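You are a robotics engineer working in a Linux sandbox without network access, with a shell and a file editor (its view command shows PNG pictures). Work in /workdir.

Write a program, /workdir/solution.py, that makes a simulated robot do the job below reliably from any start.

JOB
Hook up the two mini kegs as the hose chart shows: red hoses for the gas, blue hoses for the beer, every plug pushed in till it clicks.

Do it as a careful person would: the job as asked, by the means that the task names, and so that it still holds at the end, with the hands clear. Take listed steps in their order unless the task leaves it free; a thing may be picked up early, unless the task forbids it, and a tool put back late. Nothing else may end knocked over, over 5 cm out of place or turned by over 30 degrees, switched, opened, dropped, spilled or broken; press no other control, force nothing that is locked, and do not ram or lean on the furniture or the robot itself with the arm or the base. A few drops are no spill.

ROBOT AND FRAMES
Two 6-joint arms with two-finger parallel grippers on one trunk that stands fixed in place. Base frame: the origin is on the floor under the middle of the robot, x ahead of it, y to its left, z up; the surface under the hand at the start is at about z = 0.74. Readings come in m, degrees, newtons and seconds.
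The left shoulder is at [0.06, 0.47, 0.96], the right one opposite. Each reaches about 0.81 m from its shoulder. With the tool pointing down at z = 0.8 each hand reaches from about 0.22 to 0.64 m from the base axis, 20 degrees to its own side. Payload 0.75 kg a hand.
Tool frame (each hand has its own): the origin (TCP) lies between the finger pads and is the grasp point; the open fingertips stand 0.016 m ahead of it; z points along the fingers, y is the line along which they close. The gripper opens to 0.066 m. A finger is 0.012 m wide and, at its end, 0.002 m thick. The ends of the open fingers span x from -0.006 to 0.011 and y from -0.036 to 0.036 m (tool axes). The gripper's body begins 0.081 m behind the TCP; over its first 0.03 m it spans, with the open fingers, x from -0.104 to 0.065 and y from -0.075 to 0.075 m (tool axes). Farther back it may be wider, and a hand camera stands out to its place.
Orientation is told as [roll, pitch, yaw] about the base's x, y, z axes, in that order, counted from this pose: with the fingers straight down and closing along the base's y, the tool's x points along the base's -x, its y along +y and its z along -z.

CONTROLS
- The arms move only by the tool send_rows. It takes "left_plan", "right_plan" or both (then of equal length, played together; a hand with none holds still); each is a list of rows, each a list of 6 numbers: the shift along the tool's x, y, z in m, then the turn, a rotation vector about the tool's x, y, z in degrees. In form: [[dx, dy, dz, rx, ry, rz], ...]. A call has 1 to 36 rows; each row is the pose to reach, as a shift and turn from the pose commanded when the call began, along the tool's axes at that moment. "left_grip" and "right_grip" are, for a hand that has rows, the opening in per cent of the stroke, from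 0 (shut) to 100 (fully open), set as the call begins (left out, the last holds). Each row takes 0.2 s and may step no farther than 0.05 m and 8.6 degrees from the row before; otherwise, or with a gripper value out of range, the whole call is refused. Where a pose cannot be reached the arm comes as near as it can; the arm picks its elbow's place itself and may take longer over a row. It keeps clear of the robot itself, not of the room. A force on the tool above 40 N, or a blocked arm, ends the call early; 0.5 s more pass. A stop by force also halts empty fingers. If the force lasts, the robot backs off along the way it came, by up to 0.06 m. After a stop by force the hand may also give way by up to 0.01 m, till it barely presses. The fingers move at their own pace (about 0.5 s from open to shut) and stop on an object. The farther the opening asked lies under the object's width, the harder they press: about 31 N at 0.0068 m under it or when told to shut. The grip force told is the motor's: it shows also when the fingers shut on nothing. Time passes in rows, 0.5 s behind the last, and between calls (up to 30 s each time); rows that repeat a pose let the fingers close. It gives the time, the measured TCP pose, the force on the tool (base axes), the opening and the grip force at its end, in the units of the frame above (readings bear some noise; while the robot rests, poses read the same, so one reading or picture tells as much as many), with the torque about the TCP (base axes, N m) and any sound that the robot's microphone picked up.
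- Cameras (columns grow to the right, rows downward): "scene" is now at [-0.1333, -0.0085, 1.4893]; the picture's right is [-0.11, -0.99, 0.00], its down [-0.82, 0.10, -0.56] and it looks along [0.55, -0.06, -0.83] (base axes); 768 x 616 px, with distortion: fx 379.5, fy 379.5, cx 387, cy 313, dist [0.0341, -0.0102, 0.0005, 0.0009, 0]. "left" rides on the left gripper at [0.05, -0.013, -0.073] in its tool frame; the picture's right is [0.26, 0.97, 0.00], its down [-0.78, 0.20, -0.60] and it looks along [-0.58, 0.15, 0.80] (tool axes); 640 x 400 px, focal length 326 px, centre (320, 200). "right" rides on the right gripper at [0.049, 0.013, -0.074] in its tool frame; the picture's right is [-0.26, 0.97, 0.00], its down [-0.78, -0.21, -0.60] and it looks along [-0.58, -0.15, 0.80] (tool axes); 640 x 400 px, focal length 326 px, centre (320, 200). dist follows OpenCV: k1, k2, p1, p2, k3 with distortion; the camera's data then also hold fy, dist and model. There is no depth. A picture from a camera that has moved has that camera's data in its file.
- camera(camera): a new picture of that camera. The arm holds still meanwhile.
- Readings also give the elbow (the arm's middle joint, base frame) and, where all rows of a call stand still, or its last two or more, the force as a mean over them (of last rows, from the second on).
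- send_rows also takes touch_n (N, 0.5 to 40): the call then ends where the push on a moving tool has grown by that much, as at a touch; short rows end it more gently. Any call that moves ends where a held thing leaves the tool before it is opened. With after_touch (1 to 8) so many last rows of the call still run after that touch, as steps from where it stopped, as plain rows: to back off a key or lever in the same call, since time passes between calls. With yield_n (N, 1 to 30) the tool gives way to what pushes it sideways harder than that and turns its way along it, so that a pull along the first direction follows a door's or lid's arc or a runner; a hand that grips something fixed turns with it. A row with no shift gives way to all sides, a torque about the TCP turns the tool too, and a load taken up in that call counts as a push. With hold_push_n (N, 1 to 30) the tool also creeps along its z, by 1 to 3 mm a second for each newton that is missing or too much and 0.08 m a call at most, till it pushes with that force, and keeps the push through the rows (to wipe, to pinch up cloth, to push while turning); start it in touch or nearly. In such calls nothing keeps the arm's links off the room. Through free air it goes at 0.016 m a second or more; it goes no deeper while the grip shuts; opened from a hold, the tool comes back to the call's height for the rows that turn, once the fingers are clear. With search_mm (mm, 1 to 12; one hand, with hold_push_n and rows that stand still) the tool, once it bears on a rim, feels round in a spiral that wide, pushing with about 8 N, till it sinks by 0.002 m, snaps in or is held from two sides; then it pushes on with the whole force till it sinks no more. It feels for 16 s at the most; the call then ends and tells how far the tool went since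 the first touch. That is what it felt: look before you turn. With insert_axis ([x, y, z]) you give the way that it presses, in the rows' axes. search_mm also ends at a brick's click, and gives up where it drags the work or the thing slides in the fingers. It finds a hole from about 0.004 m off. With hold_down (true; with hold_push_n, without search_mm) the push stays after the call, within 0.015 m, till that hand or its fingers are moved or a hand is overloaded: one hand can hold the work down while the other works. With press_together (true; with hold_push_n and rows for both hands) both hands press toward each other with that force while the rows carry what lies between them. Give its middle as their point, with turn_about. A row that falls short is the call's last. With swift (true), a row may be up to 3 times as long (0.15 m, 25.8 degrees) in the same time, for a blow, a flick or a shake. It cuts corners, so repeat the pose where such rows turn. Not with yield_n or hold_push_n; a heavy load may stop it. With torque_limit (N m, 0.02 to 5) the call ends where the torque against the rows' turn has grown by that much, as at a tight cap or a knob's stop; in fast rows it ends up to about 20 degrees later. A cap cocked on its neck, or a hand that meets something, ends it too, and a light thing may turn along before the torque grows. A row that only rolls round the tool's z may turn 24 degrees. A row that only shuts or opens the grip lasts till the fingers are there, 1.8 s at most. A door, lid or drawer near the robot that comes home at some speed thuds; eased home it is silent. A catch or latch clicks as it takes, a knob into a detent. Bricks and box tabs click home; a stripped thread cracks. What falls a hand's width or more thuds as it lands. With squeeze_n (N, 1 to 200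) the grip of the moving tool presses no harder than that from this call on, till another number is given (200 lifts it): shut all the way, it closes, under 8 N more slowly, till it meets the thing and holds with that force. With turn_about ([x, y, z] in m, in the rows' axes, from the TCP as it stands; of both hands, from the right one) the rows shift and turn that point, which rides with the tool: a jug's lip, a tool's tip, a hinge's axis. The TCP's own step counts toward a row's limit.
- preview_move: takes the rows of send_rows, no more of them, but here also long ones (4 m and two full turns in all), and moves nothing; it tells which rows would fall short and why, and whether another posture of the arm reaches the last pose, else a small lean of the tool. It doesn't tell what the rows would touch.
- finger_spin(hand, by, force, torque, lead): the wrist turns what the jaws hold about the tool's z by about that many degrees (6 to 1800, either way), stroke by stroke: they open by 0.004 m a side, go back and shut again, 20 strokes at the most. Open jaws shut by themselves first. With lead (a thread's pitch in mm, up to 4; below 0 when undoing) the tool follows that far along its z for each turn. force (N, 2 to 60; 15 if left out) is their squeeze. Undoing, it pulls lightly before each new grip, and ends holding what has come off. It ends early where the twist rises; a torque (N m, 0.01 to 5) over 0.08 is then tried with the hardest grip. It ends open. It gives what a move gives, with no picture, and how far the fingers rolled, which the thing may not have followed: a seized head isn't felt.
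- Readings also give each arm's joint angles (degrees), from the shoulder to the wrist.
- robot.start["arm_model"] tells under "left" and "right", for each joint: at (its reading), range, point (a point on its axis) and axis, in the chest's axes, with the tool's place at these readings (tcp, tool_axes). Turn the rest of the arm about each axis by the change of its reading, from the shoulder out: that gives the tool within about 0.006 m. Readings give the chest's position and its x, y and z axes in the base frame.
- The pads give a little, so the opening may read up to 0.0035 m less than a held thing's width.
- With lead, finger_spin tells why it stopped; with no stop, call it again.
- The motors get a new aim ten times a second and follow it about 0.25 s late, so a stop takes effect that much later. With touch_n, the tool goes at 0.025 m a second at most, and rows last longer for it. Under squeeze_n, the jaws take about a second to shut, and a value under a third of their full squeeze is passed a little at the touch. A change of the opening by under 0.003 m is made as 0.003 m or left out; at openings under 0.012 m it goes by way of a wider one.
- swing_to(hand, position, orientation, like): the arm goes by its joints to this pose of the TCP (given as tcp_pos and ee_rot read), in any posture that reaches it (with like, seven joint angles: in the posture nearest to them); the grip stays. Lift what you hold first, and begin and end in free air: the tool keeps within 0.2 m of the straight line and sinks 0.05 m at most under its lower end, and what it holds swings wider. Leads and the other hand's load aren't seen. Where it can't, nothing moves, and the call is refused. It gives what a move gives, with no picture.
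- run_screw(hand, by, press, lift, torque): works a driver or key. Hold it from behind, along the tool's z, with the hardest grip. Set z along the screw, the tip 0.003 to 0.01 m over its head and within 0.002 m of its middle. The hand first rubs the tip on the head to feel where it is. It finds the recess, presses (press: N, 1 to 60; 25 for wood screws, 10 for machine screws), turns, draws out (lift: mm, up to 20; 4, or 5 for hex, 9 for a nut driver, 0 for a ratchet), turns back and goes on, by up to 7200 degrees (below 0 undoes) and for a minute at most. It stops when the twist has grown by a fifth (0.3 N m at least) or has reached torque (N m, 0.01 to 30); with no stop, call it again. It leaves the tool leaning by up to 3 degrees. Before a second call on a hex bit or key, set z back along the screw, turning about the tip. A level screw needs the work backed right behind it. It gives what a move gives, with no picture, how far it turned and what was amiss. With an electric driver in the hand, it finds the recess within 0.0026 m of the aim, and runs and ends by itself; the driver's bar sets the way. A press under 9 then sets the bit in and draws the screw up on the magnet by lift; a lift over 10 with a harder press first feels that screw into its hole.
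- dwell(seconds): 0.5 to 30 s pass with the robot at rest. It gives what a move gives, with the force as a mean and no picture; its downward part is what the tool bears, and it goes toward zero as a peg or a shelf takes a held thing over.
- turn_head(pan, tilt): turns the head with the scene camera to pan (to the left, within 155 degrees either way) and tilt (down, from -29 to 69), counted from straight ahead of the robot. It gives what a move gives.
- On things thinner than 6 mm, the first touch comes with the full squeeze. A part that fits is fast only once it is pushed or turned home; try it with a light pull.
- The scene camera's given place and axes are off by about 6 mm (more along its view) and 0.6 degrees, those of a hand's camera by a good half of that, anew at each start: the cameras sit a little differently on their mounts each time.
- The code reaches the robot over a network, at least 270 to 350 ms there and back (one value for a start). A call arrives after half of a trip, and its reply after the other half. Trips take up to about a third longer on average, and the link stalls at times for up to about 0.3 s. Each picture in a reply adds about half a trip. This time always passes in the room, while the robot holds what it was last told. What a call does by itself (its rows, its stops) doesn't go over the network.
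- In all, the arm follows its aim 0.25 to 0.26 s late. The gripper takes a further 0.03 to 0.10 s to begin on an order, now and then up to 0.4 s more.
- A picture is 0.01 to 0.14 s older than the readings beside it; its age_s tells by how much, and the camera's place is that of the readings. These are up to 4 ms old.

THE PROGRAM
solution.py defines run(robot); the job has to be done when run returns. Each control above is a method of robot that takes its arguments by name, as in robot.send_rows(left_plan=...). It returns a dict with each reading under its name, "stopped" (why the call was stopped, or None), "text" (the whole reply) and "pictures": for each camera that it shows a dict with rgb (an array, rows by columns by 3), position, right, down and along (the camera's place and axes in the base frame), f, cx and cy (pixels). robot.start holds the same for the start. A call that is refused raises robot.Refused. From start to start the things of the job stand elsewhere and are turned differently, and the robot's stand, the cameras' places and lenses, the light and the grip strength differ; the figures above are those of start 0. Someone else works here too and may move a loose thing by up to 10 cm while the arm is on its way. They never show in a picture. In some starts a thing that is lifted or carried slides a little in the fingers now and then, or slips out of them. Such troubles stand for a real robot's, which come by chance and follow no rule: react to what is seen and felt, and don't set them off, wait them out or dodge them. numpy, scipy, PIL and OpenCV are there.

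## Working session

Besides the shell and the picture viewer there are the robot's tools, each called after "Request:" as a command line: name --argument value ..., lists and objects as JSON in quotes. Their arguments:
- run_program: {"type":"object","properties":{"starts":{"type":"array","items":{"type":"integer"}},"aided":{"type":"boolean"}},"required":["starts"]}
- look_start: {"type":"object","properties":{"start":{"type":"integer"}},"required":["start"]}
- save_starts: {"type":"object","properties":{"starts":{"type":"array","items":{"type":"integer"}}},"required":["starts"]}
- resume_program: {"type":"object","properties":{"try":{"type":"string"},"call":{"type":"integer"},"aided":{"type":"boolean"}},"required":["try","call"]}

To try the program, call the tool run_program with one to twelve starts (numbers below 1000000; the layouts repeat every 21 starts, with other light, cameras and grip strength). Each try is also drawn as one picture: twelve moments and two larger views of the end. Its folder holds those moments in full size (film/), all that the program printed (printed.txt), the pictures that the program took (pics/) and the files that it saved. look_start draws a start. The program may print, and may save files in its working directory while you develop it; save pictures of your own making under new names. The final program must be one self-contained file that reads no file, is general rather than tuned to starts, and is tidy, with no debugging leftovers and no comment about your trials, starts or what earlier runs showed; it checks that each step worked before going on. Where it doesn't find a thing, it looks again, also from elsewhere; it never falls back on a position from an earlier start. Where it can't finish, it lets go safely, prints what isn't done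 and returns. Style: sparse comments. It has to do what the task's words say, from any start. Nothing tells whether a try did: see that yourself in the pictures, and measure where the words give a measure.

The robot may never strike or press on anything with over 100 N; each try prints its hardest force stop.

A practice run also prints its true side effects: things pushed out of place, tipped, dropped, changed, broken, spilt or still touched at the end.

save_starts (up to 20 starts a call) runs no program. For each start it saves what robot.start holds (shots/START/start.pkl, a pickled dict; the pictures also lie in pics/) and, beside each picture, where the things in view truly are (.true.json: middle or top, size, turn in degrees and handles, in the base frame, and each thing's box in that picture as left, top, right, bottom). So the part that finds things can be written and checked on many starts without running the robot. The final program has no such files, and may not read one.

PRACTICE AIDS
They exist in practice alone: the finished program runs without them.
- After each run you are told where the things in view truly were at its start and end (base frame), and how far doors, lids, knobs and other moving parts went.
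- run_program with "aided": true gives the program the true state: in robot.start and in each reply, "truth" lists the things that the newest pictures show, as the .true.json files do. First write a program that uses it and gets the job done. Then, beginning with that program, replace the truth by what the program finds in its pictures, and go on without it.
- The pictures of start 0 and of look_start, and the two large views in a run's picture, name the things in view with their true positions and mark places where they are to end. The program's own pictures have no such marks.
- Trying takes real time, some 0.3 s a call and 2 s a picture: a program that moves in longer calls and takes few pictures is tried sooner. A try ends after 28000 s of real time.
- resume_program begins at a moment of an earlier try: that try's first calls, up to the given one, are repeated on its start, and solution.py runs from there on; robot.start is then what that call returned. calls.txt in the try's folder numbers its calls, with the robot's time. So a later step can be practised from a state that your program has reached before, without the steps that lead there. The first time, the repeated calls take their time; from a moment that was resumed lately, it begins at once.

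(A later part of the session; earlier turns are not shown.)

```bash
cd /workdir/dev; cat p_base.py p_arm.py p_room.py
```

```text
"""Hooks up two mini kegs: three red gas hoses and two blue beer hoses, as on the hose chart."""
import itertools
from collections import namedtuple

import cv2
import numpy as np
from scipy import ndimage
from scipy.spatial.transform import Rotation

UP = np.array([0.0, 0.0, 1.0])
TOOL_DOWN = np.diag([-1.0, 1.0, -1.0])
BENCH, SPLITTER_TOP, KEG_TOP = 0.74, 0.822, 0.923
KEG_SPAN = 0.028
SOCKETS = ('regulator OUT', 'splitter IN', 'splitter PALE', 'splitter STOUT', 'pale keg GAS', 'pale keg BEER',
           'stout keg GAS', 'stout keg BEER', 'tap PALE', 'tap STOUT')
HOSES = (('blue', 'tap PALE', 'pale keg BEER'), ('blue', 'tap STOUT', 'stout keg BEER'),
         ('red', 'splitter PALE', 'pale keg GAS'), ('red', 'splitter STOUT', 'stout keg GAS'),
         ('red', 'regulator OUT', 'splitter IN'))
HOSE_LENGTH = 0.43

# A plug (its axis points to the tip) or a socket's ring (its axis points up), and how well it fits the picture.
Part = namedtuple('Part', 'centre axis score', defaults=[1.0])


class Trouble(Exception):
    """A step did not work."""


def first(option):
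    return option[0]


def norm(v):
    return np.linalg.norm(v, axis=-1)


def unit(v):
    v = np.asarray(v, float)
    return v / np.maximum(norm(v), 1e-12)[..., None]


def rot(vector):
    return cv2.Rodrigues(np.asarray(vector, float))[0]


def rotvec(R):
    return Rotation.from_matrix(R).as_rotvec()


def angle(a, b):
    return np.degrees(np.arccos(np.clip(np.sum(unit(a) * unit(b), -1), -1, 1)))


def turn_onto(a, b):
    return rot(unit(np.cross(a, b)) * np.radians(angle(a, b)))


def level(azimuth):
    return np.array([np.cos(azimuth), np.sin(azimuth), 0.0])


def bearing(v):
    return np.arctan2(v[1], v[0])


def wrapped(radians):
    return (radians + np.pi) % (2 * np.pi) - np.pi


def across(d):
    a = unit(np.cross(d, UP if abs(d[2]) < 0.9 else [1.0, 0, 0]))
    return a, np.cross(d, a)


# ---------------------------------------------------------------- arms

JOINTS = [0, 1, 3, 4, 5, 6]
STIFFNESS = np.array([160.0, 220.0, 370.0, 35.0, 105.0, 12.0])
# Degrees to each joint's end, and to a straight elbow and wrist: the least, the ample, and how much they matter.
STRAIN = np.array([[2, 1.5, 2, 20, 2, 4, 16, 9], [10, 5, 5, 40, 10, 14, 50, 30], [3, 3, 3, 3, 3, 3, 7, 3]])


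def between(a, b, step, degrees):
    """Even steps from one pose to another."""
    shift, turn = b[0] - a[0], rotvec(b[1] @ a[1].T)
    n = int(max(norm(shift) / step, np.degrees(norm(turn)) / degrees)) + 1
    return [(a[0] + shift * t, rot(turn * t) @ a[1]) for t in np.arange(1, n + 1) / n]


class Arm:
    """Kinematics and motion of one arm. It keeps track of the pose that was last commanded."""

    def __init__(self, job, side):
        self.job, self.side = job, side
        start = job.robot.start
        model = start['arm_model'][side]
        at = np.radians(model['at'])[JOINTS]
        self.range = np.radians(model['range'])[JOINTS]
        points = np.array(model['point'])[JOINTS] + start['chest position']
        axes = unit(model['axis'])[JOINTS]
        tcp = np.array(model['tcp']) + start['chest position']
        self.shoulder = points[1]
        upper, fore = points[2] - points[1], points[4] - points[2]
        self.lengths = norm(upper), norm(fore), norm(tcp - points[4])
        out = unit((points[4] - points[1]) * [1, 1, 0])
        side_axis = np.cross(UP, out)
        self.signs = np.sign([axes[0] @ UP, axes[1] @ side_axis, axes[2] @ side_axis, axes[3] @ fore,
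                              axes[4] @ side_axis, axes[5] @ (tcp - points[4])])
        self.zero = np.zeros(6)
        self.zero = at - self.joints_for(tcp, Rotation.from_matrix(np.transpose(model['tool_axes'])).as_matrix())
        self.aim, self.aim_known = self.pose, False
        self.left = 1 if side == 'left' else -1
        self.eye = (start['pictures'][side]['position'] - self.pose[0]) @ self.pose[1]

    def chain(self, q):
        """Joint places, joint axes and the tool's pose."""
        a = (q - self.zero) * self.signs
        X, Y = np.eye(3)[:2]
        base = rot(UP * a[0])
        upper = base @ rot(Y * a[1])
        fore = upper @ rot(Y * a[2])
        roll = fore @ rot(X * a[3])
        hand = roll @ rot(Y * a[4]) @ rot(X * a[5])
        elbow = self.shoulder + upper[:, 0] * self.lengths[0]
        wrist = elbow + fore[:, 0] * self.lengths[1]
        places = np.array([self.shoulder, self.shoulder, elbow, wrist, wrist, wrist])
        axes = np.array([UP, base[:, 1], base[:, 1], fore[:, 0], roll[:, 1], hand[:, 0]]) * self.signs[:, None]
        return places, axes, wrist + hand[:, 0] * self.lengths[2], hand[:, ::-1] * [-1, 1, 1]

    def pose_for(self, q):
        return self.chain(q)[2:]

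    def joints_for(self, p, R):
        """The elbow-up, wrist-down solution, or None out of reach."""
        l1, l2, l3 = self.lengths
        w = p - R[:, 2] * l3 - self.shoulder
        d = norm(w)
        if not 0.1 < d < l1 + l2:
            return None
        yaw = np.arctan2(w[1], w[0])
        lift = -np.arctan2(w[2], np.hypot(w[0], w[1])) - np.arccos((l1 * l1 + d * d - l2 * l2) / (2 * l1 * d))
        bend = np.pi - np.arccos((l1 * l1 + l2 * l2 - d * d) / (2 * l1 * l2))
        M = (rot(UP * yaw) @ rot([0, lift + bend, 0])).T @ (R * [-1, 1, 1])[:, ::-1]
        wrist = np.arctan2(M[1, 0], -M[2, 0]), np.arccos(np.clip(M[0, 0], -1, 1)), np.arctan2(M[0, 1], M[0, 2])
        return np.r_[yaw, lift, bend, wrist] * self.signs + self.zero

    def jacobian(self, q):
        places, axes, p, _ = self.chain(q)
        return np.cross(axes, p - places).T

    def reading(self, name):
        return self.job.state[f'{self.side}_{name}']

    @property
    def pose(self):
        turn = Rotation.from_euler('xyz', self.reading('ee_rot'), degrees=True).as_matrix()
        return np.array(self.reading('tcp_pos'), float), turn @ TOOL_DOWN

    @property
    def q(self):
        q = self.joints_for(*self.pose)
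        return np.radians(self.reading('joint angles'))[JOINTS] if q is None else q

    def slack(self, q):
        """Middle and half width of the band in which a joint's aim can move while friction holds the joint."""
        reach = norm((self.pose_for(q)[0] - self.shoulder)[:2])
        middle = np.array([0, -2.6 * reach, -0.35, 0, 0, 0]) * self.signs
        return np.radians(middle), np.radians([0.17, 0.25 + 1.5 * reach, 0.42, 0.22, 0.3, 0.22])

    def strain(self, p, R):
        """How awkward a pose is: 0 well within reach, infinite out of it."""
        q = self.joints_for(p, R)
        if q is None:
            return np.inf
        spare = np.degrees(np.r_[np.minimum(q - self.range[:, 0], self.range[:, 1] - q), (q - self.zero)[[2, 4]]])
        least, ample, weight = STRAIN
        return np.inf if (spare < least).any() else weight @ np.clip((ample - spare) / (ample - least), 0, 1) ** 2

    def swing(self, p, R):
        orientation = Rotation.from_matrix(R @ TOOL_DOWN).as_euler('xyz', degrees=True)
        reply = self.job.call('swing_to', hand=self.side, position=list(p), orientation=list(orientation))
        self.aim, self.aim_known = (np.array(p, float), R), not reply['stopped']

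    def send(self, aims, grip=None):
        aims = [pose for a, b in zip([self.aim] + aims, aims) for pose in between(a, b, 0.048, 8.3)]
        for i in range(0, len(aims), 36):
            p0, R0 = self.aim
            order = {f'{self.side}_plan': [[*R0.T @ (p - p0), *np.degrees(rotvec(R0.T @ R))] for p, R in aims[i:i + 36]]}
            if grip is not None:
                order[f'{self.side}_grip'] = grip
            reply = self.job.call('send_rows', **order)
            self.aim = aims[i:i + 36][-1]
            stop = reply['stopped'] or next((reply[key] for key in reply if 'out of reach' in key), None)
            if stop:
                self.aim, self.aim_known = self.pose, False
                raise Trouble(f'the {self.side} arm was stopped: {stop}')

    def grip(self, opening):
        self.send([self.aim] * 3, opening)

    def solve(self, p, R):
        q = self.joints_for(p, R)
        if q is None:
            raise Trouble(f"a place is out of the {self.side} arm's reach")
        return q

    def trace(self, poses, grip=None):
        """Moves through the poses, leading each joint's aim past the friction that holds the joint back."""
        q, aims = self.q, []
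        lead = self.solve(*self.aim) - q
        for pose in poses:
            goal = self.solve(*pose)
            middle, half = self.slack(goal)
            share = np.clip(np.abs(goal - q) / np.radians(0.06), 0, 1)
            lead = lead + share * (middle + half * np.sign(goal - q) - lead)
            aims.append(self.pose_for(goal + lead))
            q = goal
        self.send(aims + aims[-1:] * 2, grip)

    def nudge(self, p, R, step=0.02, grip=None):
        self.trace(between(self.pose, (p, R), step, 4), grip)

    def rise(self, way, step):
        """Moves that way, and also towards the shoulder if the arm is at full stretch."""
        p, R = self.pose
        goals = [p + way + share * norm(way) * unit(self.shoulder - p) for share in (0, 0.3, 0.6, 1)]
        self.nudge(next((goal for goal in goals if self.joints_for(goal, R) is not None), p), R, step)

    def sweep(self, p, R):
        """The poses on a straight line of the joints from here to there."""
        a, b = self.q, self.solve(p, R)
        n = int(max(norm(p - self.pose[0]) / 0.025, np.degrees(np.abs(b - a).max()) / 5)) + 1
        return [self.pose_for(a + (b - a) * t) for t in np.arange(1, n + 1) / n]

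    def press(self, down, force, turns, sway=0):
        """Pushes along a direction while a small sideways force and a lean circle round, so that nothing wedges."""
        q, (p, R) = self.q, self.pose
        middle, half = self.slack(q)
        sink = self.solve(p + 0.002 * down, R) - q
        friction = middle + 0.5 * half * np.clip(sink / np.radians(0.1), -1, 1)
        phi = np.arange(8 * turns + 1)[:, None] * np.pi / 4
        a, b = across(down)
        ways = np.clip(np.minimum(1.5 * phi / phi[-1], phi[::-1]), 0, 1) * (np.cos(phi) * a + np.sin(phi) * b)
        aims = []
        for way in ways:
            lean = rot(np.cross(way, down) * np.radians(sway))
            goal = self.solve(p + 0.022 * down - lean @ (0.02 * down), lean @ R)
            aims.append(self.pose_for(goal + friction + (force * down + 3.5 * way) @ self.jacobian(q) / STIFFNESS))
        self.send(aims)

    def relax(self):
        rest = self.pose_for(self.q + self.slack(self.q)[0])
        self.send(between(self.aim, rest, 0.01, 4) + [rest] * 2)


# ---------------------------------------------------------------- planning

# The hand as boxes in tool axes (x from, x to, y from, y to, z from, z to): fingers, rail, camera, mount, wrist.
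HAND = 0.001 * np.array([(-9, 15, -19, 19, -12, 13), (-17, 23, -28, 28, -35, -12), (-28, 30, -45, 45, -81, -35),
                         (-23, 23, -75, 75, -105, -81), (23, 66, -27, 1, -100, -62), (-96, -23, -21, 21, -135, -90),
                         (-105, -96, -21, 21, -125, -110), (-40, 40, -42, 42, -245, -105)]).reshape(-1, 3, 2)
HAND_CORNERS = np.array([corner for box in HAND[2:] for corner in itertools.product(*box)])
FINGER_ENDS = np.array([[x, y, 0.016] for x in (-0.002, 0.008) for y in (-0.017, 0.017)])
LUMP = np.array([-0.09, 0, -0.115])
GRASP_POINT = np.array([0.002, 0, 0.009])
PITCH = 43  # A held plug's angle from the tool's x towards its z.
AZIMUTHS = np.radians(np.arange(-104, 105, 4))


def beads(radius, *points):
    """Balls (x, y, z, radius) along a line of points."""
    rows = [np.linspace(a, b, int(norm(b - a) / radius) + 2) for a, b in zip(points, points[1:])]
    return np.pad(np.vstack(rows), ((0, 0), (0, 1)), constant_values=radius)


def hose_beads(a, b):
    """Balls along the likely course of a hose between two plugs."""
    t = np.linspace(0, 1, 30)[:, None]
    start, end = a.centre - 0.02 * a.axis, b.centre - 0.02 * b.axis
    curves = [(1 - t) ** 2 * (1 + 2 * t) * start + t ** 2 * (3 - 2 * t) * end
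              - 3 * h * t * (1 - t) * ((1 - t) * a.axis + t * b.axis) for h in np.arange(0.04, 0.3, 0.02)]
    curve = min(curves, key=lambda c: abs(norm(np.diff(c, axis=0)).sum() - HOSE_LENGTH))
    return np.pad(curve, ((0, 0), (0, 1)), constant_values=0.004)


def seated(socket):
    return Part(socket + 0.0145 * UP, -UP)


def equipment_beads(sockets, filled):
    outlet, inlet, _, last, *kegs, pale, stout = [sockets[name] for name in SOCKETS]
    rows = [beads(0.018, outlet + [0, -0.005, -0.018], outlet + [0, 0.05, -0.018], outlet + [-0.02, 0.05, -0.018]),
            beads(0.02, outlet + [0, 0.04, -0.03], outlet + [0, 0.04, -0.15])]
    rows += [beads(0.019, inlet + [0, 0.012, -z], last + [0, -0.012, -z]) for z in (0.018, 0.055)]
    for gas, beer in (kegs[:2], kegs[2:]):
        middle = (gas + beer) / 2
        rows += [beads(0.017, gas - 0.015 * UP, beer - 0.015 * UP), beads(0.066, middle - 0.078 * UP, middle - 0.18 * UP)]
    rows += [beads(0.02, pale + [x, 0.02, -z], stout + [x, -0.02, -z])
             for x, z in ((0, 0.019), (-0.022, 0.019), (-0.022, 0.06), (-0.022, 0.11))]
    for tap in (pale, stout):
        rows += [beads(0.019, tap + [-0.0725, 0, 0.02], tap + [-0.0725, 0, -0.03]),
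                 beads(0.013, tap + [-0.045, 0, -0.045], tap + [-0.075, 0, -0.045], tap + [-0.09, 0, -0.08])]
    rows += [beads(0.01, sockets[name] + 0.008 * UP, sockets[name] + 0.03 * UP) for name in filled]
    return np.vstack(rows)


class Room:
    """What one arm has to keep clear of: the equipment, the robot's own front, and if it can the hoses."""

    def __init__(self, arm, hard, hoses, shift):
        self.arm = arm
        own = [beads(0.03, np.array([0.143, -0.56, z]), np.array([0.143, 0.56, z])) for z in (0.79, 0.842)]
        self.hard, self.hoses = np.vstack([hard + [*shift, 0], *own]), [hose + [*shift, 0] for hose in hoses]
        self.boxes = HAND.copy()
        self.boxes[:, 1] = np.sort(HAND[:, 1] * arm.left)

    def gap(self, balls, p, R, first_box=0):
        local, boxes = ((balls[:, :3] - p) @ R)[:, None], self.boxes[first_box:]
        out = np.maximum(boxes[..., 0] - local, local - boxes[..., 1])
        return (norm(np.maximum(out, 0)) + np.minimum(out.max(-1), 0) - balls[:, 3:]).min()

    def cost(self, p, R, margin=0.03, first_box=0, weight=12):
        cost = self.arm.strain(p, R)
        if np.isfinite(cost):
            cost += weight * max(0, 1 - self.gap(self.hard, p, R, first_box) / margin) ** 2
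            cost += sum(0.6 * np.clip(1 - self.gap(hose, p, R, 2) / 0.015, 0, 1.8) ** 2 for hose in self.hoses)
        return cost

    def grasp(self, plug, pitch=PITCH, near=None, leeway=0.3):
        """The best grasp of a plug as (cost, p, R), if possible within the leeway (radians) of a given orientation."""
        centre, axis = plug[:2]
        rear = max(0, -axis[2])
        floor = centre[2] - max(0.009 + 0.01 * rear, 0.003 + TIP * rear)
        top = across(axis)[1] * -1
        best = np.inf, np.inf, None, None
        tilts = [*np.arange(pitch, 30, -4), min(pitch, 20), 8, -10]
        for roll, tilt in itertools.product(np.arange(-180, 180, 12), tilts):
            over = rot(axis * np.radians(roll)) @ top
            z = axis * np.sin(np.radians(tilt)) - over * np.cos(np.radians(tilt))
            y = np.cross(axis, over)
            R = np.column_stack([np.cross(y, z), y, z])
            p = centre - R @ GRASP_POINT
            lift = max(0, floor - 0.0005 - p[2] - (FINGER_ENDS @ R[2]).min())
            if lift > 0.0055 * max(over[2], 0) or p[2] + (HAND_CORNERS @ R[2]).min() < floor + 0.002:
                continue
            p = p + over * lift / max(over[2], 0.1)
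            cost = (lift / 0.002) ** 2 + min(((tilt - pitch) / 5) ** 2, 7.5 + abs(tilt - pitch) / 40)
            cost += 0.8 * (1 - over[2]) + 3 * R[2, 1] ** 2
            change = 0 if near is None else (norm(rotvec(R @ near.T)) / leeway) ** 2
            if cost + change < best[0]:
                cost += self.cost(p, R, 0.026, weight=42) + 0.3 * self.cost(*backed(p, R, 0.1), 0.04)
                best = min(best, (cost + change, cost, p, R), key=first)
        return best[1:]

    def insertion(self, socket, held):
        """The cost of plugging in with the hand facing along each of the azimuths."""
        costs = 0.5 * (AZIMUTHS - bearing(socket - self.arm.shoulder)) ** 2
        for i, azimuth in enumerate(AZIMUTHS):
            R = upright(held, azimuth)
            costs[i] += self.cost(*holding(held, socket - 0.009 * UP, R), 0.022, 1)
            if np.isfinite(costs[i]):
                costs[i] += 0.3 * self.cost(*holding(held, socket + 0.01 * UP, R), 0.022, 1)
                costs[i] += 0.3 * min(self.cost(*lookout(socket, azimuth, self.arm, 1)), 8)
        return (costs + ndimage.maximum_filter1d(np.where(np.isfinite(costs), costs, 0), 5)) / 2

    def best_pitch(self, socket):
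        """The pitch to hold a plug at for this socket, and the cost of each azimuth. A flatter hand reaches farther."""
        options = []
        for pitch in (PITCH, PITCH - 4, PITCH - 8):
            costs = self.insertion(socket, hold_at(pitch - 3)) + (PITCH - pitch) ** 2 / 30
            farther = socket + 0.01 * unit((socket - self.arm.shoulder) * [1, 1, 0])
            costs += 6 * np.isinf(self.insertion(farther, hold_at(pitch + 1)))
            options.append((costs.min(), pitch, costs))
            if costs.min() < 3:
                break
        return min(options, key=first)[1:]

    def route(self, poses):
        """The poses, bent upward or towards the robot where they come too close to something."""
        bump = np.sqrt(np.abs(np.sin(np.pi * np.arange(1, len(poses) + 1) / len(poses))))
        options = []
        for back, up in itertools.product((0, 0.05, 0.1), (0, 0.05, 0.1, 0.16)):
            path = [(p + k * np.array([-back, 0, up]), R) for (p, R), k in zip(poses, bump)]
            options.append((np.mean([self.cost(*pose, 0.05) for pose in path]) + 2 * (back + up), path))
            if options[0][0] < 0.1:
                break
        return min(options, key=first)


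def fouling(way):
    """The cost, for each azimuth, of the hand's body pushing aside a hose that arches this way."""
    return np.maximum(0, (np.degrees(np.sign(way[1]) * (bearing(way) - AZIMUTHS)) - 115) / 20) ** 2


def dangling(arm, held, spot):
    """How to hold a hose so that its far plug dangles a little beyond the spot, as (cost, pose)."""
    way, best = unit(spot.axis * [1, 1, 0]), (np.inf, None)
    for short, swing in itertools.product((0, 0.025, 0.055, 0.095, 0.145, 0.2), (0, -0.3, 0.3, -0.6, 0.6)):
        lean, place = rot(UP * swing) @ way, (spot.centre + (0.045 - short) * way) * [1, 1, 0]
        least = 30 * short + (short / 0.05) ** 2 + 2 * lean[0] ** 2 + swing ** 2 + 100 * max(0, 0.305 - place[0])
        for azimuth, cost in zip(AZIMUTHS[::3], (least + 2 * fouling(lean) + 0.5 * AZIMUTHS ** 2)[::3]):
            if cost < best[0]:
                R = rot(np.cross(UP, lean) * np.pi / 4) @ upright(held, azimuth)
                pose = holding(held, place - 0.13 * lean + (BENCH + 0.385) * UP, R)
                best = min(best, (cost + arm.strain(*pose), pose), key=first)
    return best


def backed(p, R, distance):
    return p + R @ [0.2 * distance, 0, -distance], R


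def facing(azimuth, dip):
    """The tool pointing that way and that far below level, with its camera underneath."""
    z = level(azimuth) * np.cos(dip) - UP * np.sin(dip)
    y = level(azimuth + np.pi / 2)
    return np.column_stack([np.cross(y, z), y, z])


def upright(held, azimuth, up=UP):
    R = facing(azimuth, np.radians(held_pitch(held)))
    return turn_onto(R @ held.axis, -up) @ R


def held_pitch(held):
    return np.degrees(np.arctan2(held.axis[2], held.axis[0]))


def hold_at(pitch):
    return Part(GRASP_POINT, np.array([np.cos(np.radians(pitch)), 0, np.sin(np.radians(pitch))]))


def nose_down(way, socket):
    """The axis of a plug on the bench that is tipped forward by its hose, which arches down from the socket."""
    dip = 0.23 + 3 * (socket[2] - SPLITTER_TOP)
    return way * np.cos(dip) - UP * np.sin(dip)


def headed(plug, azimuth, limit=np.pi):
    return plug._replace(axis=rot(UP * np.clip(wrapped(azimuth - bearing(plug.axis)), -limit, limit)) @ plug.axis)


def tip_of(plug):
    return plug.centre + TIP * plug.axis


def jutting(held):
    return (tip_of(held) - FINGER_ENDS[2] * [1, 0, 1]) @ held.axis


def bite(held):
    """How far the fingers' ends reach past the plug's axis."""
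    return np.cross(FINGER_ENDS[0] - held.centre, held.axis)[1]


def holding(held, tip, R):
    return tip - R @ tip_of(held), R


def lookout(socket, azimuth, arm, view):
    """A pose whose camera sees the socket past the fingers and the held plug."""
    slope, aside, distance = ((-0.27, -0.18, 0.22), (-0.24, 0.42, 0.22), (-0.24, 0.45, 0.28), (-0.27, -0.24, 0.28))[view]
    R = facing(azimuth, np.radians(43))
    return socket - R @ ([0.05, -0.013 * arm.left, -0.073] + distance * unit([slope, aside * arm.left, 1])), R


def peeking(arm, held, ring, azimuth, height, beyond, aside=0.0):
    """A pose with the plug upright and this high over the ring, whose camera sees the ring just past the tip."""
    mark = tip_of(held) + beyond * held.axis + [0, aside, 0]
    ray, R = mark - arm.eye, upright(held, azimuth, ring.axis)
    return ring.centre - R @ (mark + ray * (height - beyond) / (ray @ held.axis)), R


def carry_path(start, held, end):
    """Poses between two, such that the hose stays on its side of the hand instead of swinging over it."""
    def described(p, R):
        hose = -R @ held.axis
        azimuth = bearing((turn_onto(hose, UP) @ R)[:, 2])
        return np.r_[p + R @ tip_of(held), azimuth, wrapped(bearing(hose) - azimuth), np.radians(angle(hose, UP))]

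    a, b = described(*start), described(*end)
    if b[5] < 0.35:
        limit = max(abs(a[4]), 2.0)
        b[4] = np.clip(a[4] + a[3] - b[3], -limit, limit)
    n = int(max(norm(b[:3] - a[:3]) / 0.02, np.abs(b[3:] - a[3:]).max() / 0.07)) + 1
    steps = [(x[:3], rot(level(x[3] + x[4] + np.pi / 2) * x[5]) @ upright(held, x[3])) for x in np.linspace(a, b, n + 1)[1:]]
    rest = rotvec(end[1] @ steps[-1][1].T)
    return [holding(held, tip, rot(rest * (i + 1) / n) @ R) for i, (tip, R) in enumerate(steps)]
```

```bash
cd /workdir/dev; sed -n 1,400p p_job.py
```

```text
# ---------------------------------------------------------------- the job

PARK = np.array([0.25, 0.45, 1.1])
KEG_LEEWAY = 0.035
HEAD_POSES = ((0, 48), (-14, 56), (14, 56), (0, 40))
AIM_OFFSETS = 0.001 * np.array([(-0.7, 0), (0.7, 0), (-2.2, 0), (-0.7, 1.6), (-0.7, -1.6)])


class Job:
    def __init__(self, robot):
        self.robot, self.state = robot, robot.start
        self.arms = [Arm(self, 'left'), Arm(self, 'right')]
        self.clicks = self.drags = 0
        self.sockets, self.mounts, self.filled = {}, {}, set()
        self.arm = self.held = self.colour = None
        self.tried, self.doubts, self.rests, self.rested, self.pitch = [], [], [], [], PITCH
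        self.shift, self.expected = np.zeros(3), np.zeros(3)

    def call(self, name, **arguments):
        try:
            reply = getattr(self.robot, name)(**arguments)
        except self.robot.Refused as refusal:
            raise Trouble(f'{name} was refused: {refusal}') from None
        self.clicks += any(word in str(reply.get('heard')) for word in ('snap', 'click'))
        self.state = {**self.state, **reply}
        if reply.get('heard'): self.log('heard', name, reply['heard'])  #D
        return reply

    def log(self, *what):  #D
        print('%3d %4d' % (self.robot.n, self.state['clock']), *[np.round(w, 3) if isinstance(w, (float, np.floating)) else w for w in what])  #D
  #D
    def true_plug(self, p):  #D
        return [(t['centre'], t['tilt']) for t in self.truth or [] if 'plug' in t['name'] and norm(np.array(t['centre']) - p) < 0.04]  #D
  #D
    def spy(self, camera='scene', colour=None):  #D
        reply = self.robot.spy(camera)  #D
        if reply: self.log('  spy', camera, [(t['centre'], t['tilt'], t['yaw']) for t in reply.get('truth') or [] if t['name'] == f'{self.colour} plug' and t['centre'][2] > 0.751 or not self.colour and t['name'].endswith('keg')])  #D
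  #D
    def look(self, camera):
        reply = self.call('camera', camera=camera)
        self.truth = reply.get('truth')  #D
        return View(reply['pictures'][camera], self.mounts.get(camera, np.zeros(3)))

    def room(self, arm, hose=None):
        hoses = [hose_beads(seated(self.sockets[a]), seated(self.sockets[b]))
                 for _, a, b in HOSES if a in self.filled and b in self.filled]
        if hose is not None:
            hoses.append(hose_beads(*[Part(end.centre - self.shift, end.axis) for end in hose]))
        return Room(arm, equipment_beads(self.sockets, self.filled), hoses, self.shift)

    def anchored(self, anchor, plug):
        return None if anchor is None else (seated(self.sockets[anchor] + self.shift), plug)

    # Moving about

    def travel(self, arm, pose, hose=None, grip=None):
        room, cost = self.room(arm, hose), np.inf
        if self.held is not None:
            cost, path = room.route(carry_path(arm.pose, self.held, pose))
        if not np.isfinite(cost):
            if self.held is not None: self.log('carry by joints')  #D
            cost, path = room.route(arm.sweep(*pose))
        self.log('travel', arm.side, pose[0], 'cost', cost, 'gap', min(room.gap(room.hard, *x) for x in path))  #D
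        arm.trace(path, grip)

    def park(self, arm):
        pose = PARK * [1, arm.left, 1], TOOL_DOWN
        if self.sockets and norm(arm.pose[0] - pose[0]) > 0.05:
            try:
                self.travel(arm, pose)
            except Trouble:
                self.slip_out(arm)
                raise
        if not arm.aim_known or norm(arm.pose[0] - pose[0]) > 0.05:
            arm.swing(*pose)

    def back_away(self, arm, opening, distance=0.07):
        self.held = None
        arm.relax()
        arm.grip(opening)
        p, R = arm.pose
        ways = [distance * (0.3 * UP - R[:, 2]), -0.03 * R[:, 2], 0.05 * UP, 0.02 * UP]
        arm.nudge(p + next((way for way in ways if np.isfinite(arm.strain(p + way, R))), 0), R, 0.012)
        self.arm = None

    def slip_out(self, arm):
        """Tips the hand forward and draws it back, so that a loop of hose slides off the lump on its back."""
        p, R = arm.pose
        room, azimuth = self.room(arm), bearing(np.cross(R[:, 1], UP))
        options = []
        for dip, back, up in itertools.product((105, 90, 75, 60), (0.12, 0.08, 0.04), (-0.03, 0, 0.03)):
            tipped = facing(azimuth, np.radians(dip))
            start = p + R @ LUMP - tipped @ LUMP + up * UP
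            poses = (start, tipped), (start - back * level(azimuth), tipped)
            path = between((p, R), poses[0], 0.02, 6) + between(*poses, 0.025, 6)
            cost = sum(room.cost(*pose, 0.04) for pose in poses) + 100 * max(0, BENCH + 0.08 - start[2])
            options.append((cost + (105 - dip) / 15 - 30 * back + 25 * up, path))
        for cost, path in sorted(options, key=first):
            if cost < 10 and all(np.isfinite(arm.strain(*pose)) for pose in path):
                self.log('slip out', cost, path[-1][0], path[-1][1][:, 2])  #D
                arm.trace(path)
                return

    # Finding things

    def calibrate(self, arm):
        """Finds where the hand's camera truly sits, from two pictures of the open fingers that agree."""
        fits = []
        for aside in (0.33, 0.45, 0.25, 0.39):
            arm.swing(PARK * [1, aside / PARK[1] * arm.left, 1], TOOL_DOWN)
            if arm.reading('grip_width') < 0.06:
                arm.grip(100)
            view = self.look(arm.side)
            fits.append(fit_mount(view, *arm.pose, arm.reading('grip_width')))
            self.log('mount', arm.side, fits[-1][0] * 1000, fits[-1][1])  #D
            if any(norm(fits[-1][0] - mount) < 0.0015 for mount, _ in fits[:-1]):
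                break
        self.mounts[arm.side] = max(fits, key=lambda fit: fit[1])[0]
        arm.eye = arm.eye + view.R @ self.mounts[arm.side] @ arm.pose[1]

    def survey(self):
        for pan, tilt in HEAD_POSES:
            self.call('turn_head', pan=pan, tilt=tilt)
            view = self.look('scene')
            sockets, scores = find_sockets(view)
            self.log('survey', np.round(scores, 2), *[v[:2] for v in sockets.values()])  #D
            if (np.array(scores) > [0.2, 0.15, 0.08, 0.4, 0.4]).all():
                self.sockets = sockets
                return view
        raise Trouble('the sockets were not found')

    def overviews(self):
        """Pictures of the bench from one head pose after another. The kegs stand loose, so they are followed."""
        for i, (pan, tilt) in enumerate(HEAD_POSES):
            if norm(np.subtract(self.state['head pan, tilt'], (pan, tilt))) > 2:
                self.call('turn_head', pan=pan, tilt=tilt)
            view = self.look('scene')
            kegs = find_kegs(view, self.sockets['splitter IN'], self.sockets['tap PALE'])
            for (gas, beer, score), names in zip(kegs, (SOCKETS[4:6], SOCKETS[6:8])):
                moved = max(norm(gas - self.sockets[names[0]]), norm(beer - self.sockets[names[1]]))
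                if i == 0 and score > 0.45 and moved > 0.012 + 0.012 * len(self.filled & set(names)):
                    self.log('KEG MOVED', names, moved, gas, beer)  #D
                    self.sockets.update(zip(names, (gas, beer)))
            yield view

    def bench_plugs(self, view, colour=None):
        return find_bench_plugs(view, colour or self.colour, self.sockets['splitter IN'][0] + 0.03)

    def free_end(self, view, plugs, anchor):
        """Which of the plugs is the loose one of the hose that sits in the anchor socket, if any."""
        start = self.sockets[anchor] + 0.02 * UP
        edge = level_grid((0.235, 0.236), (-0.75, 0.75), BENCH + 0.01, 0.006)[0]
        plugs = [plug for plug in plugs if norm(plug.centre - start) < HOSE_LENGTH + 0.05]
        gaps = gaps_from(view, self.colour, start, [*(plug.centre for plug in plugs), *edge])
        gaps = np.minimum(gaps - min(gaps.min(), 0.06 + gaps.min() / 2), 0.16) / 0.04
        options = [(min(gaps[len(plugs):].min() + 2, 6.5), None)]
        for doubt, plug in zip(gaps, plugs):
            doubt += 10 * max(0, 0.95 - plug.score) + max(0, 0.2 - norm((plug.centre - start)[:2])) / 0.04
            doubt += min(norm(plug.centre - self.expected) / 0.08, 2)
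            doubt += max((weight * np.clip(1.6 - norm(plug.centre - place) / 0.01, 0, 1)
                          for weight, place in self.doubts), default=0)
            options.append((doubt, plug))
        self.log('free end', [(p and p.centre[:2].round(3).tolist(), p and round(p.score, 1), round(float(d), 1)) for d, p in options], self.expected)  #D
        return min(options, key=first)[1]

    def tries_at(self, plug, arm):
        return sum(norm(plug.centre - place) < 0.02 and other is arm for place, other in self.tried)

    def sight_plug(self, arm, guess, searches, others=()):
        """The plug near the guess, unless it is rather one of the others. Each search is (radius, spread of axis)."""
        def miss(fit, plug):
            return norm(fit.centre - plug.centre) + angle(fit.axis, plug.axis) / 4000

        view, found = self.look(arm.side), []
        for radius, sd_axis in searches:
            found += [fit for fit in find_plugs(view, self.colour, *guess[:2], radius, sd_axis)
                      if fit.score > 0.5 and norm(fit.centre - guess.centre) < 1.5 * radius + 0.005
                      and all(miss(fit, guess) < miss(fit, other) for other in others)]
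            if any(fit.score > 0.65 for fit in found):
                break
        self.log('  sight', [(f.centre.round(3).tolist(), f.axis.round(2).tolist(), round(f.score, 2)) for f in found], self.true_plug(guess.centre))  #D
        return max(found, default=None, key=lambda fit: fit.score - 0.1 * miss(fit, guess) / radius)

    def check_hold(self, arm):
        """Looks how the plug sits in the fingers, and returns the picture."""
        view, (p, R) = self.look(arm.side), arm.pose
        if not 0.011 < arm.reading('grip_width') < 0.0205:
            raise Trouble('the fingers do not hold a plug')
        fit = fit_held(view, self.colour, p + R @ self.held.centre, R @ self.held.axis, R[:, 1])
        if fit.score > 0.5:
            self.held = Part((fit.centre - p) @ R, fit.axis @ R, fit.score)
        else:
            self.held = self.held._replace(score=(self.held.score + fit.score) / 2)
        self.log('  held', (self.held.centre * 1000).round(1), 'pitch %.1f side %.1f' % (held_pitch(self.held), np.degrees(self.held.axis[1])), fit.score, arm.reading('grip_width'), self.true_plug(p))  #D
        return view

    def need_good_hold(self):
        held = self.held
        if held.score < 0.42 or bite(held) < 0.003 or not (26 < held_pitch(held) < 56 and 0.012 < jutting(held) < 0.028):
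            raise Trouble('the plug sits badly in the fingers')

    def sight_socket(self, arm, name, azimuth, far_end):
        """The socket's ring, told from its neighbours by the pattern that they make together."""
        colour = {socket: colour for colour, *ends in HOSES for socket in ends}
        others = [place - self.sockets[name] for other, place in self.sockets.items()
                  if other != name and other not in self.filled and colour[other] == self.colour]
        guess, room = self.sockets[name], self.room(arm)
        towards = (far_end - guess)[1] * arm.left > 0
        sightings = []
        for view in (0, 1, 3, 2) if towards else (1, 0, 2, 3):
            poses = {turn: lookout(guess, azimuth + turn, arm, view) for turn in np.arange(-4, 5) * 0.2}
            cost, pose = min(((room.cost(*pose) + 6 * turn ** 2, pose) for turn, pose in poses.items()), key=first)
            if cost > 10:
                continue
            self.travel(arm, pose)
            rings = [ring for ring in find_rings(self.check_hold(arm), self.colour, guess, UP, 0.1)
                     if ring.score > 0.4 and abs(ring.centre[2] - guess[2]) < 0.035]
            for ring in rings:
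                mates = sum(any(norm(mate.centre - ring.centre - step) < 0.014 for mate in rings) for step in others)
                sightings.append((2 * ring.score + 0.8 * mates - (norm(ring.centre - guess) / 0.04) ** 2, ring))
            self.log('  rings', [((r.centre - guess).round(3).tolist(), round(r.score, 2), round(m, 2)) for m, r in sightings])  #D
            merit, ring = max(sightings, key=first, default=(-1, None))
            if merit > 0.4 and ring.score > 0.8:
                break
        merit, ring = max(sightings, key=first, default=(-1, None))
        if merit < 0.3:
            raise Trouble(f'{name} was not seen')
        self.shift = ring.centre - guess
        return ring

    def sight_ring(self, arm, ring, *radii):
        view, found = self.check_hold(arm), []
        self.need_good_hold()
        for radius in radii:
            found += [fit for fit in find_rings(view, self.colour, *ring[:2], radius)
                      if fit.score > 0.45 and norm(fit.centre - ring.centre) < radius + 0.006]
            if any(fit.score > 0.7 for fit in found):
                break
        self.log('  ring', [(r.centre, r.axis.round(3), round(r.score, 2)) for r in sorted(found, key=lambda r: -r.score)][:1])  #D
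        return max(found, key=lambda fit: fit.score, default=None)

    def approach(self, arm, ring, azimuth):
        """Brings the plug over the socket look by look, till the ring is seen where it was expected."""
        room = self.room(arm)
        steep = hold_at(max(held_pitch(self.held), 39))._replace(centre=self.held.centre)
        poses = [peeking(arm, steep, ring, azimuth, 0.024, -0.003, side * 0.02 * arm.left) for side in (1, -1)]
        for cost, pose in sorted(((np.round(room.cost(*pose)), pose) for pose in poses), key=first):
            if cost < 15:
                arm.nudge(*pose)
                seen = self.sight_ring(arm, ring, 0.022)
                if seen is not None and seen.score > 0.6:
                    ring = seen
                    break
        else:
            return None
        for beyond in (0.005, 0.005, 0.008, 0.003):
            arm.nudge(*peeking(arm, self.held, ring, azimuth, 0.006 + beyond, beyond), 0.01)
            seen = self.sight_ring(arm, ring, 0.007, 0.025)
            if seen is not None:
                settled, ring = norm(seen.centre - ring.centre) < 0.0055 and seen.score > 0.6, seen
                if settled:
                    return ring
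        return None

    # Handling a plug

    def heading(self, arm, plug, anchor):
        """Which way the hand is to face: a little askew where the hose arches, so that the lump passes beside it."""
        own = bearing(plug.axis)
        if anchor is None:
            return own
        curl = wrapped(own - bearing(plug.centre - self.sockets[anchor]))
        askew = own + np.copysign(max(0.12, 0.28 - abs(curl) / 7), curl)
        room = self.room(arm, self.anchored(anchor, plug))
        return min((askew, own), key=lambda way: room.grasp(headed(plug, way), self.pitch)[0] + 4 * (way == own))

    def pick(self, arm, plug, anchor, plugs):
        """Closes in on one of the plugs look by look, grasps it and lifts it."""
        def grasp(*near):
            room = self.room(arm, self.anchored(anchor, plug))
            cost, p, R = room.grasp(headed(plug, heading, 0.42), self.pitch, *near)
            if p is not None: self.log('  grasp', arm.side, 'cost', cost, 'pitch', np.degrees(np.arcsin(plug.axis @ R[:, 2])), 'y_z', R[2, 1], 'skew', np.degrees(wrapped(heading - bearing(plug.axis))))  #D
            if cost > limit:
                raise Trouble('there is no room to grasp a plug')
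            return p, R

        def sighted(*searches):
            seen = self.sight_plug(arm, plug, searches, others)
            if seen is None:
                self.doubts.append((1 + self.tries_at(plug, arm), plug.centre))
                raise Trouble('a plug is not where it was')
            return seen

        limit, heading = min(27 + 8 * self.tries_at(plug, arm), 50), self.heading(arm, plug, anchor)
        self.tried.append((plug.centre, arm))
        others = [other for other in plugs if other.score > 0.85 and norm(other.centre - plug.centre) > 0.012]
        pose, self.arm = grasp(), arm
        self.travel(arm, backed(*pose, 0.1), self.anchored(anchor, plug), grip=100)
        seen = sighted((0.04, 15 if anchor is None else 25), (0.055, 30), (0.055, 90))
        offset = (seen.centre - plug.centre) * [1, 1, 0]
        self.expected = plug.centre
        self.doubts += [(3, other.centre) for other in others]
        plug, self.shift = seen, 0.7 * np.clip(offset, -0.02, 0.02)
        others = [other._replace(centre=other.centre + offset) for other in others]
        heading = self.heading(arm, plug, anchor)
        pose = grasp()
        if norm(rotvec(pose[1] @ arm.pose[1].T)) > 0.4:
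            self.travel(arm, backed(*pose, 0.1), self.anchored(anchor, plug))
            plug = sighted((0.025, 20))
            pose = grasp(pose[1])
        for distance, opening in ((0.05, 70), (0.022, 54), (0.008, 42 if anchor is None else 46)):
            arm.nudge(*backed(*pose, distance), distance / 2 + 0.004, opening)
            plug = sighted((0.013, 12), (0.035, 20))
            if anchor is None:
                heading = bearing(plug.axis)
            pose = grasp(pose[1], 0.3 if distance > 0.03 else 0.06)
        lead = np.zeros(3)
        for look in range(8):
            # The back of the hand may bear on an arching hose and shove its plug ahead.
            arm.nudge(pose[0] + lead, pose[1], 0.008)
            seen = self.sight_plug(arm, plug, ((0.012, 10), (0.04, 20)), others) or plug
            forward = unit(seen.axis * [1, 1, 0])
            slid, plug = (seen.centre - plug.centre) @ forward, seen
            lead = forward * min(slid, 0.015) * (slid > 0.006)
            pose = grasp(pose[1], 0.04)
            if norm(pose[0] - arm.pose[0]) < 0.0028 + 0.0003 * look:
                break
        p, R = arm.pose
        arm.grip(0)
        self.log('  shut', arm.reading('grip_width') * 1000, (p - pose[0]) @ R * 1000)  #D
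        if not 0.0135 < arm.reading('grip_width') < 0.0205:
            raise Trouble('the fingers did not close on the plug alone')
        self.held = Part(GRASP_POINT, unit(plug.axis @ R * [1, 0, 1]), 0.0)
        self.rests.append((12, plug._replace(centre=plug.centre - self.shift)))
        way = np.zeros(3) if anchor is None else unit((self.sockets[anchor] - p) * [1, 1, 0])
        arm.rise(0.06 * UP + 0.01 * way, 0.012)
        self.check_hold(arm)

    def mend_hold(self, arm, anchor):
        """If the plug was taken too square, presses it flat on the bench and rolls the hand back over it."""
        if held_pitch(self.held) < 30 and self.held.score > 0.5:
            room, options = self.room(arm), []
            pitches = np.linspace(held_pitch(self.held), min(self.pitch, 41), 16)
            for (wait, rest), turn in itertools.product(self.rests, (0, -0.5, 0.5)):
                centre = rest.centre * [1, 1, 0] + (BENCH + 0.009) * UP
                if anchor is not None:
                    centre += 0.02 * unit((self.sockets[anchor] - centre) * [1, 1, 0])
                turns = [facing(bearing(rest.axis) + turn + np.pi, np.radians(90 + pitch)) for pitch in pitches]
                poses = [(centre - R @ self.held.centre, R) for R in turns]
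                cost = sum(room.cost(*poses[i], 0.035, weight=42) for i in (0, -1)) + 5 * norm(centre - arm.pose[0])
                options.append((wait + cost + ((turn == 0) == (anchor is not None)), poses))
            cost, poses = min(options, key=first)
            self.log('MEND', cost, poses[-1][0], poses[-1][1][:, 2])  #D
            if cost < 25:
                self.travel(arm, (poses[0][0] + 0.05 * UP, poses[0][1]))
                pressed = [(p - 0.014 * UP, R) for p, R in poses]
                arm.trace(between(arm.pose, pressed[0], 0.007, 4) + pressed)
                self.log('  pressed', arm.pose[0] - poses[-1][0], arm.reading('wrist_force'))  #D
                self.spy()  #D
                arm.rise(0.06 * UP, 0.012)
                self.held = hold_at(pitches[-1] - 4)._replace(centre=self.held.centre, score=0.0)
                self.check_hold(arm)
        self.need_good_hold()

    def stand_up(self, arm, anchor):
        """Raises the plug and tips it towards upright, so that the hand cannot scoop up the hose when it turns."""
        p, R = arm.pose
        room, hose = self.room(arm), -R @ self.held.axis
        way = (p - self.sockets[anchor]) * [1, 1, 0]
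        options = []
        for short, radius, height in itertools.product((15, 25, 35, 45), (0.27, 0.24, 0.3), (0.2, 0.15)):
            turn = rot(unit(np.cross(hose, UP)) * np.radians(max(0, angle(hose, UP) - short)))
            tip = self.sockets[anchor] * [1, 1, 0] + min(radius, norm(way)) * unit(way) + (BENCH + height) * UP
            pose = holding(self.held, tip, turn @ R)
            options.append((room.cost(*pose, 0.05) + short / 10 - 10 * height + 10 * abs(radius - 0.27), pose))
        cost, pose = min(options, key=first)
        self.log('stand up', cost, angle(-pose[1] @ self.held.axis, UP))  #D
        if cost < 12:
            self.travel(arm, pose)
            self.spy()  #D

    def plant(self, arm, spot):
        """Lifts the hose till its far plug dangles, and sets that plug down beyond the spot, to be dragged there."""
        cost, pose = dangling(arm, self.held, spot)
        self.log('plant', cost, spot.centre)  #D
        if pose is None:
            raise Trouble('the far end of the hose cannot be laid out')
        self.travel(arm, pose)
        arm.send([arm.aim] * 5)
        self.spy()  #D
        p, R = pose
        steps = [p - 0.09 * UP - back * unit(spot.axis * [1, 1, 0]) for back in (0.08, 0.04, 0)]
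        arm.nudge(next((step for step in steps if np.isfinite(arm.strain(step, R))), p), R)
        self.spy()  #D

    def put_down(self, arm):
        arm.relax()
        arm.rise(0.03 * UP, 0.006)
```

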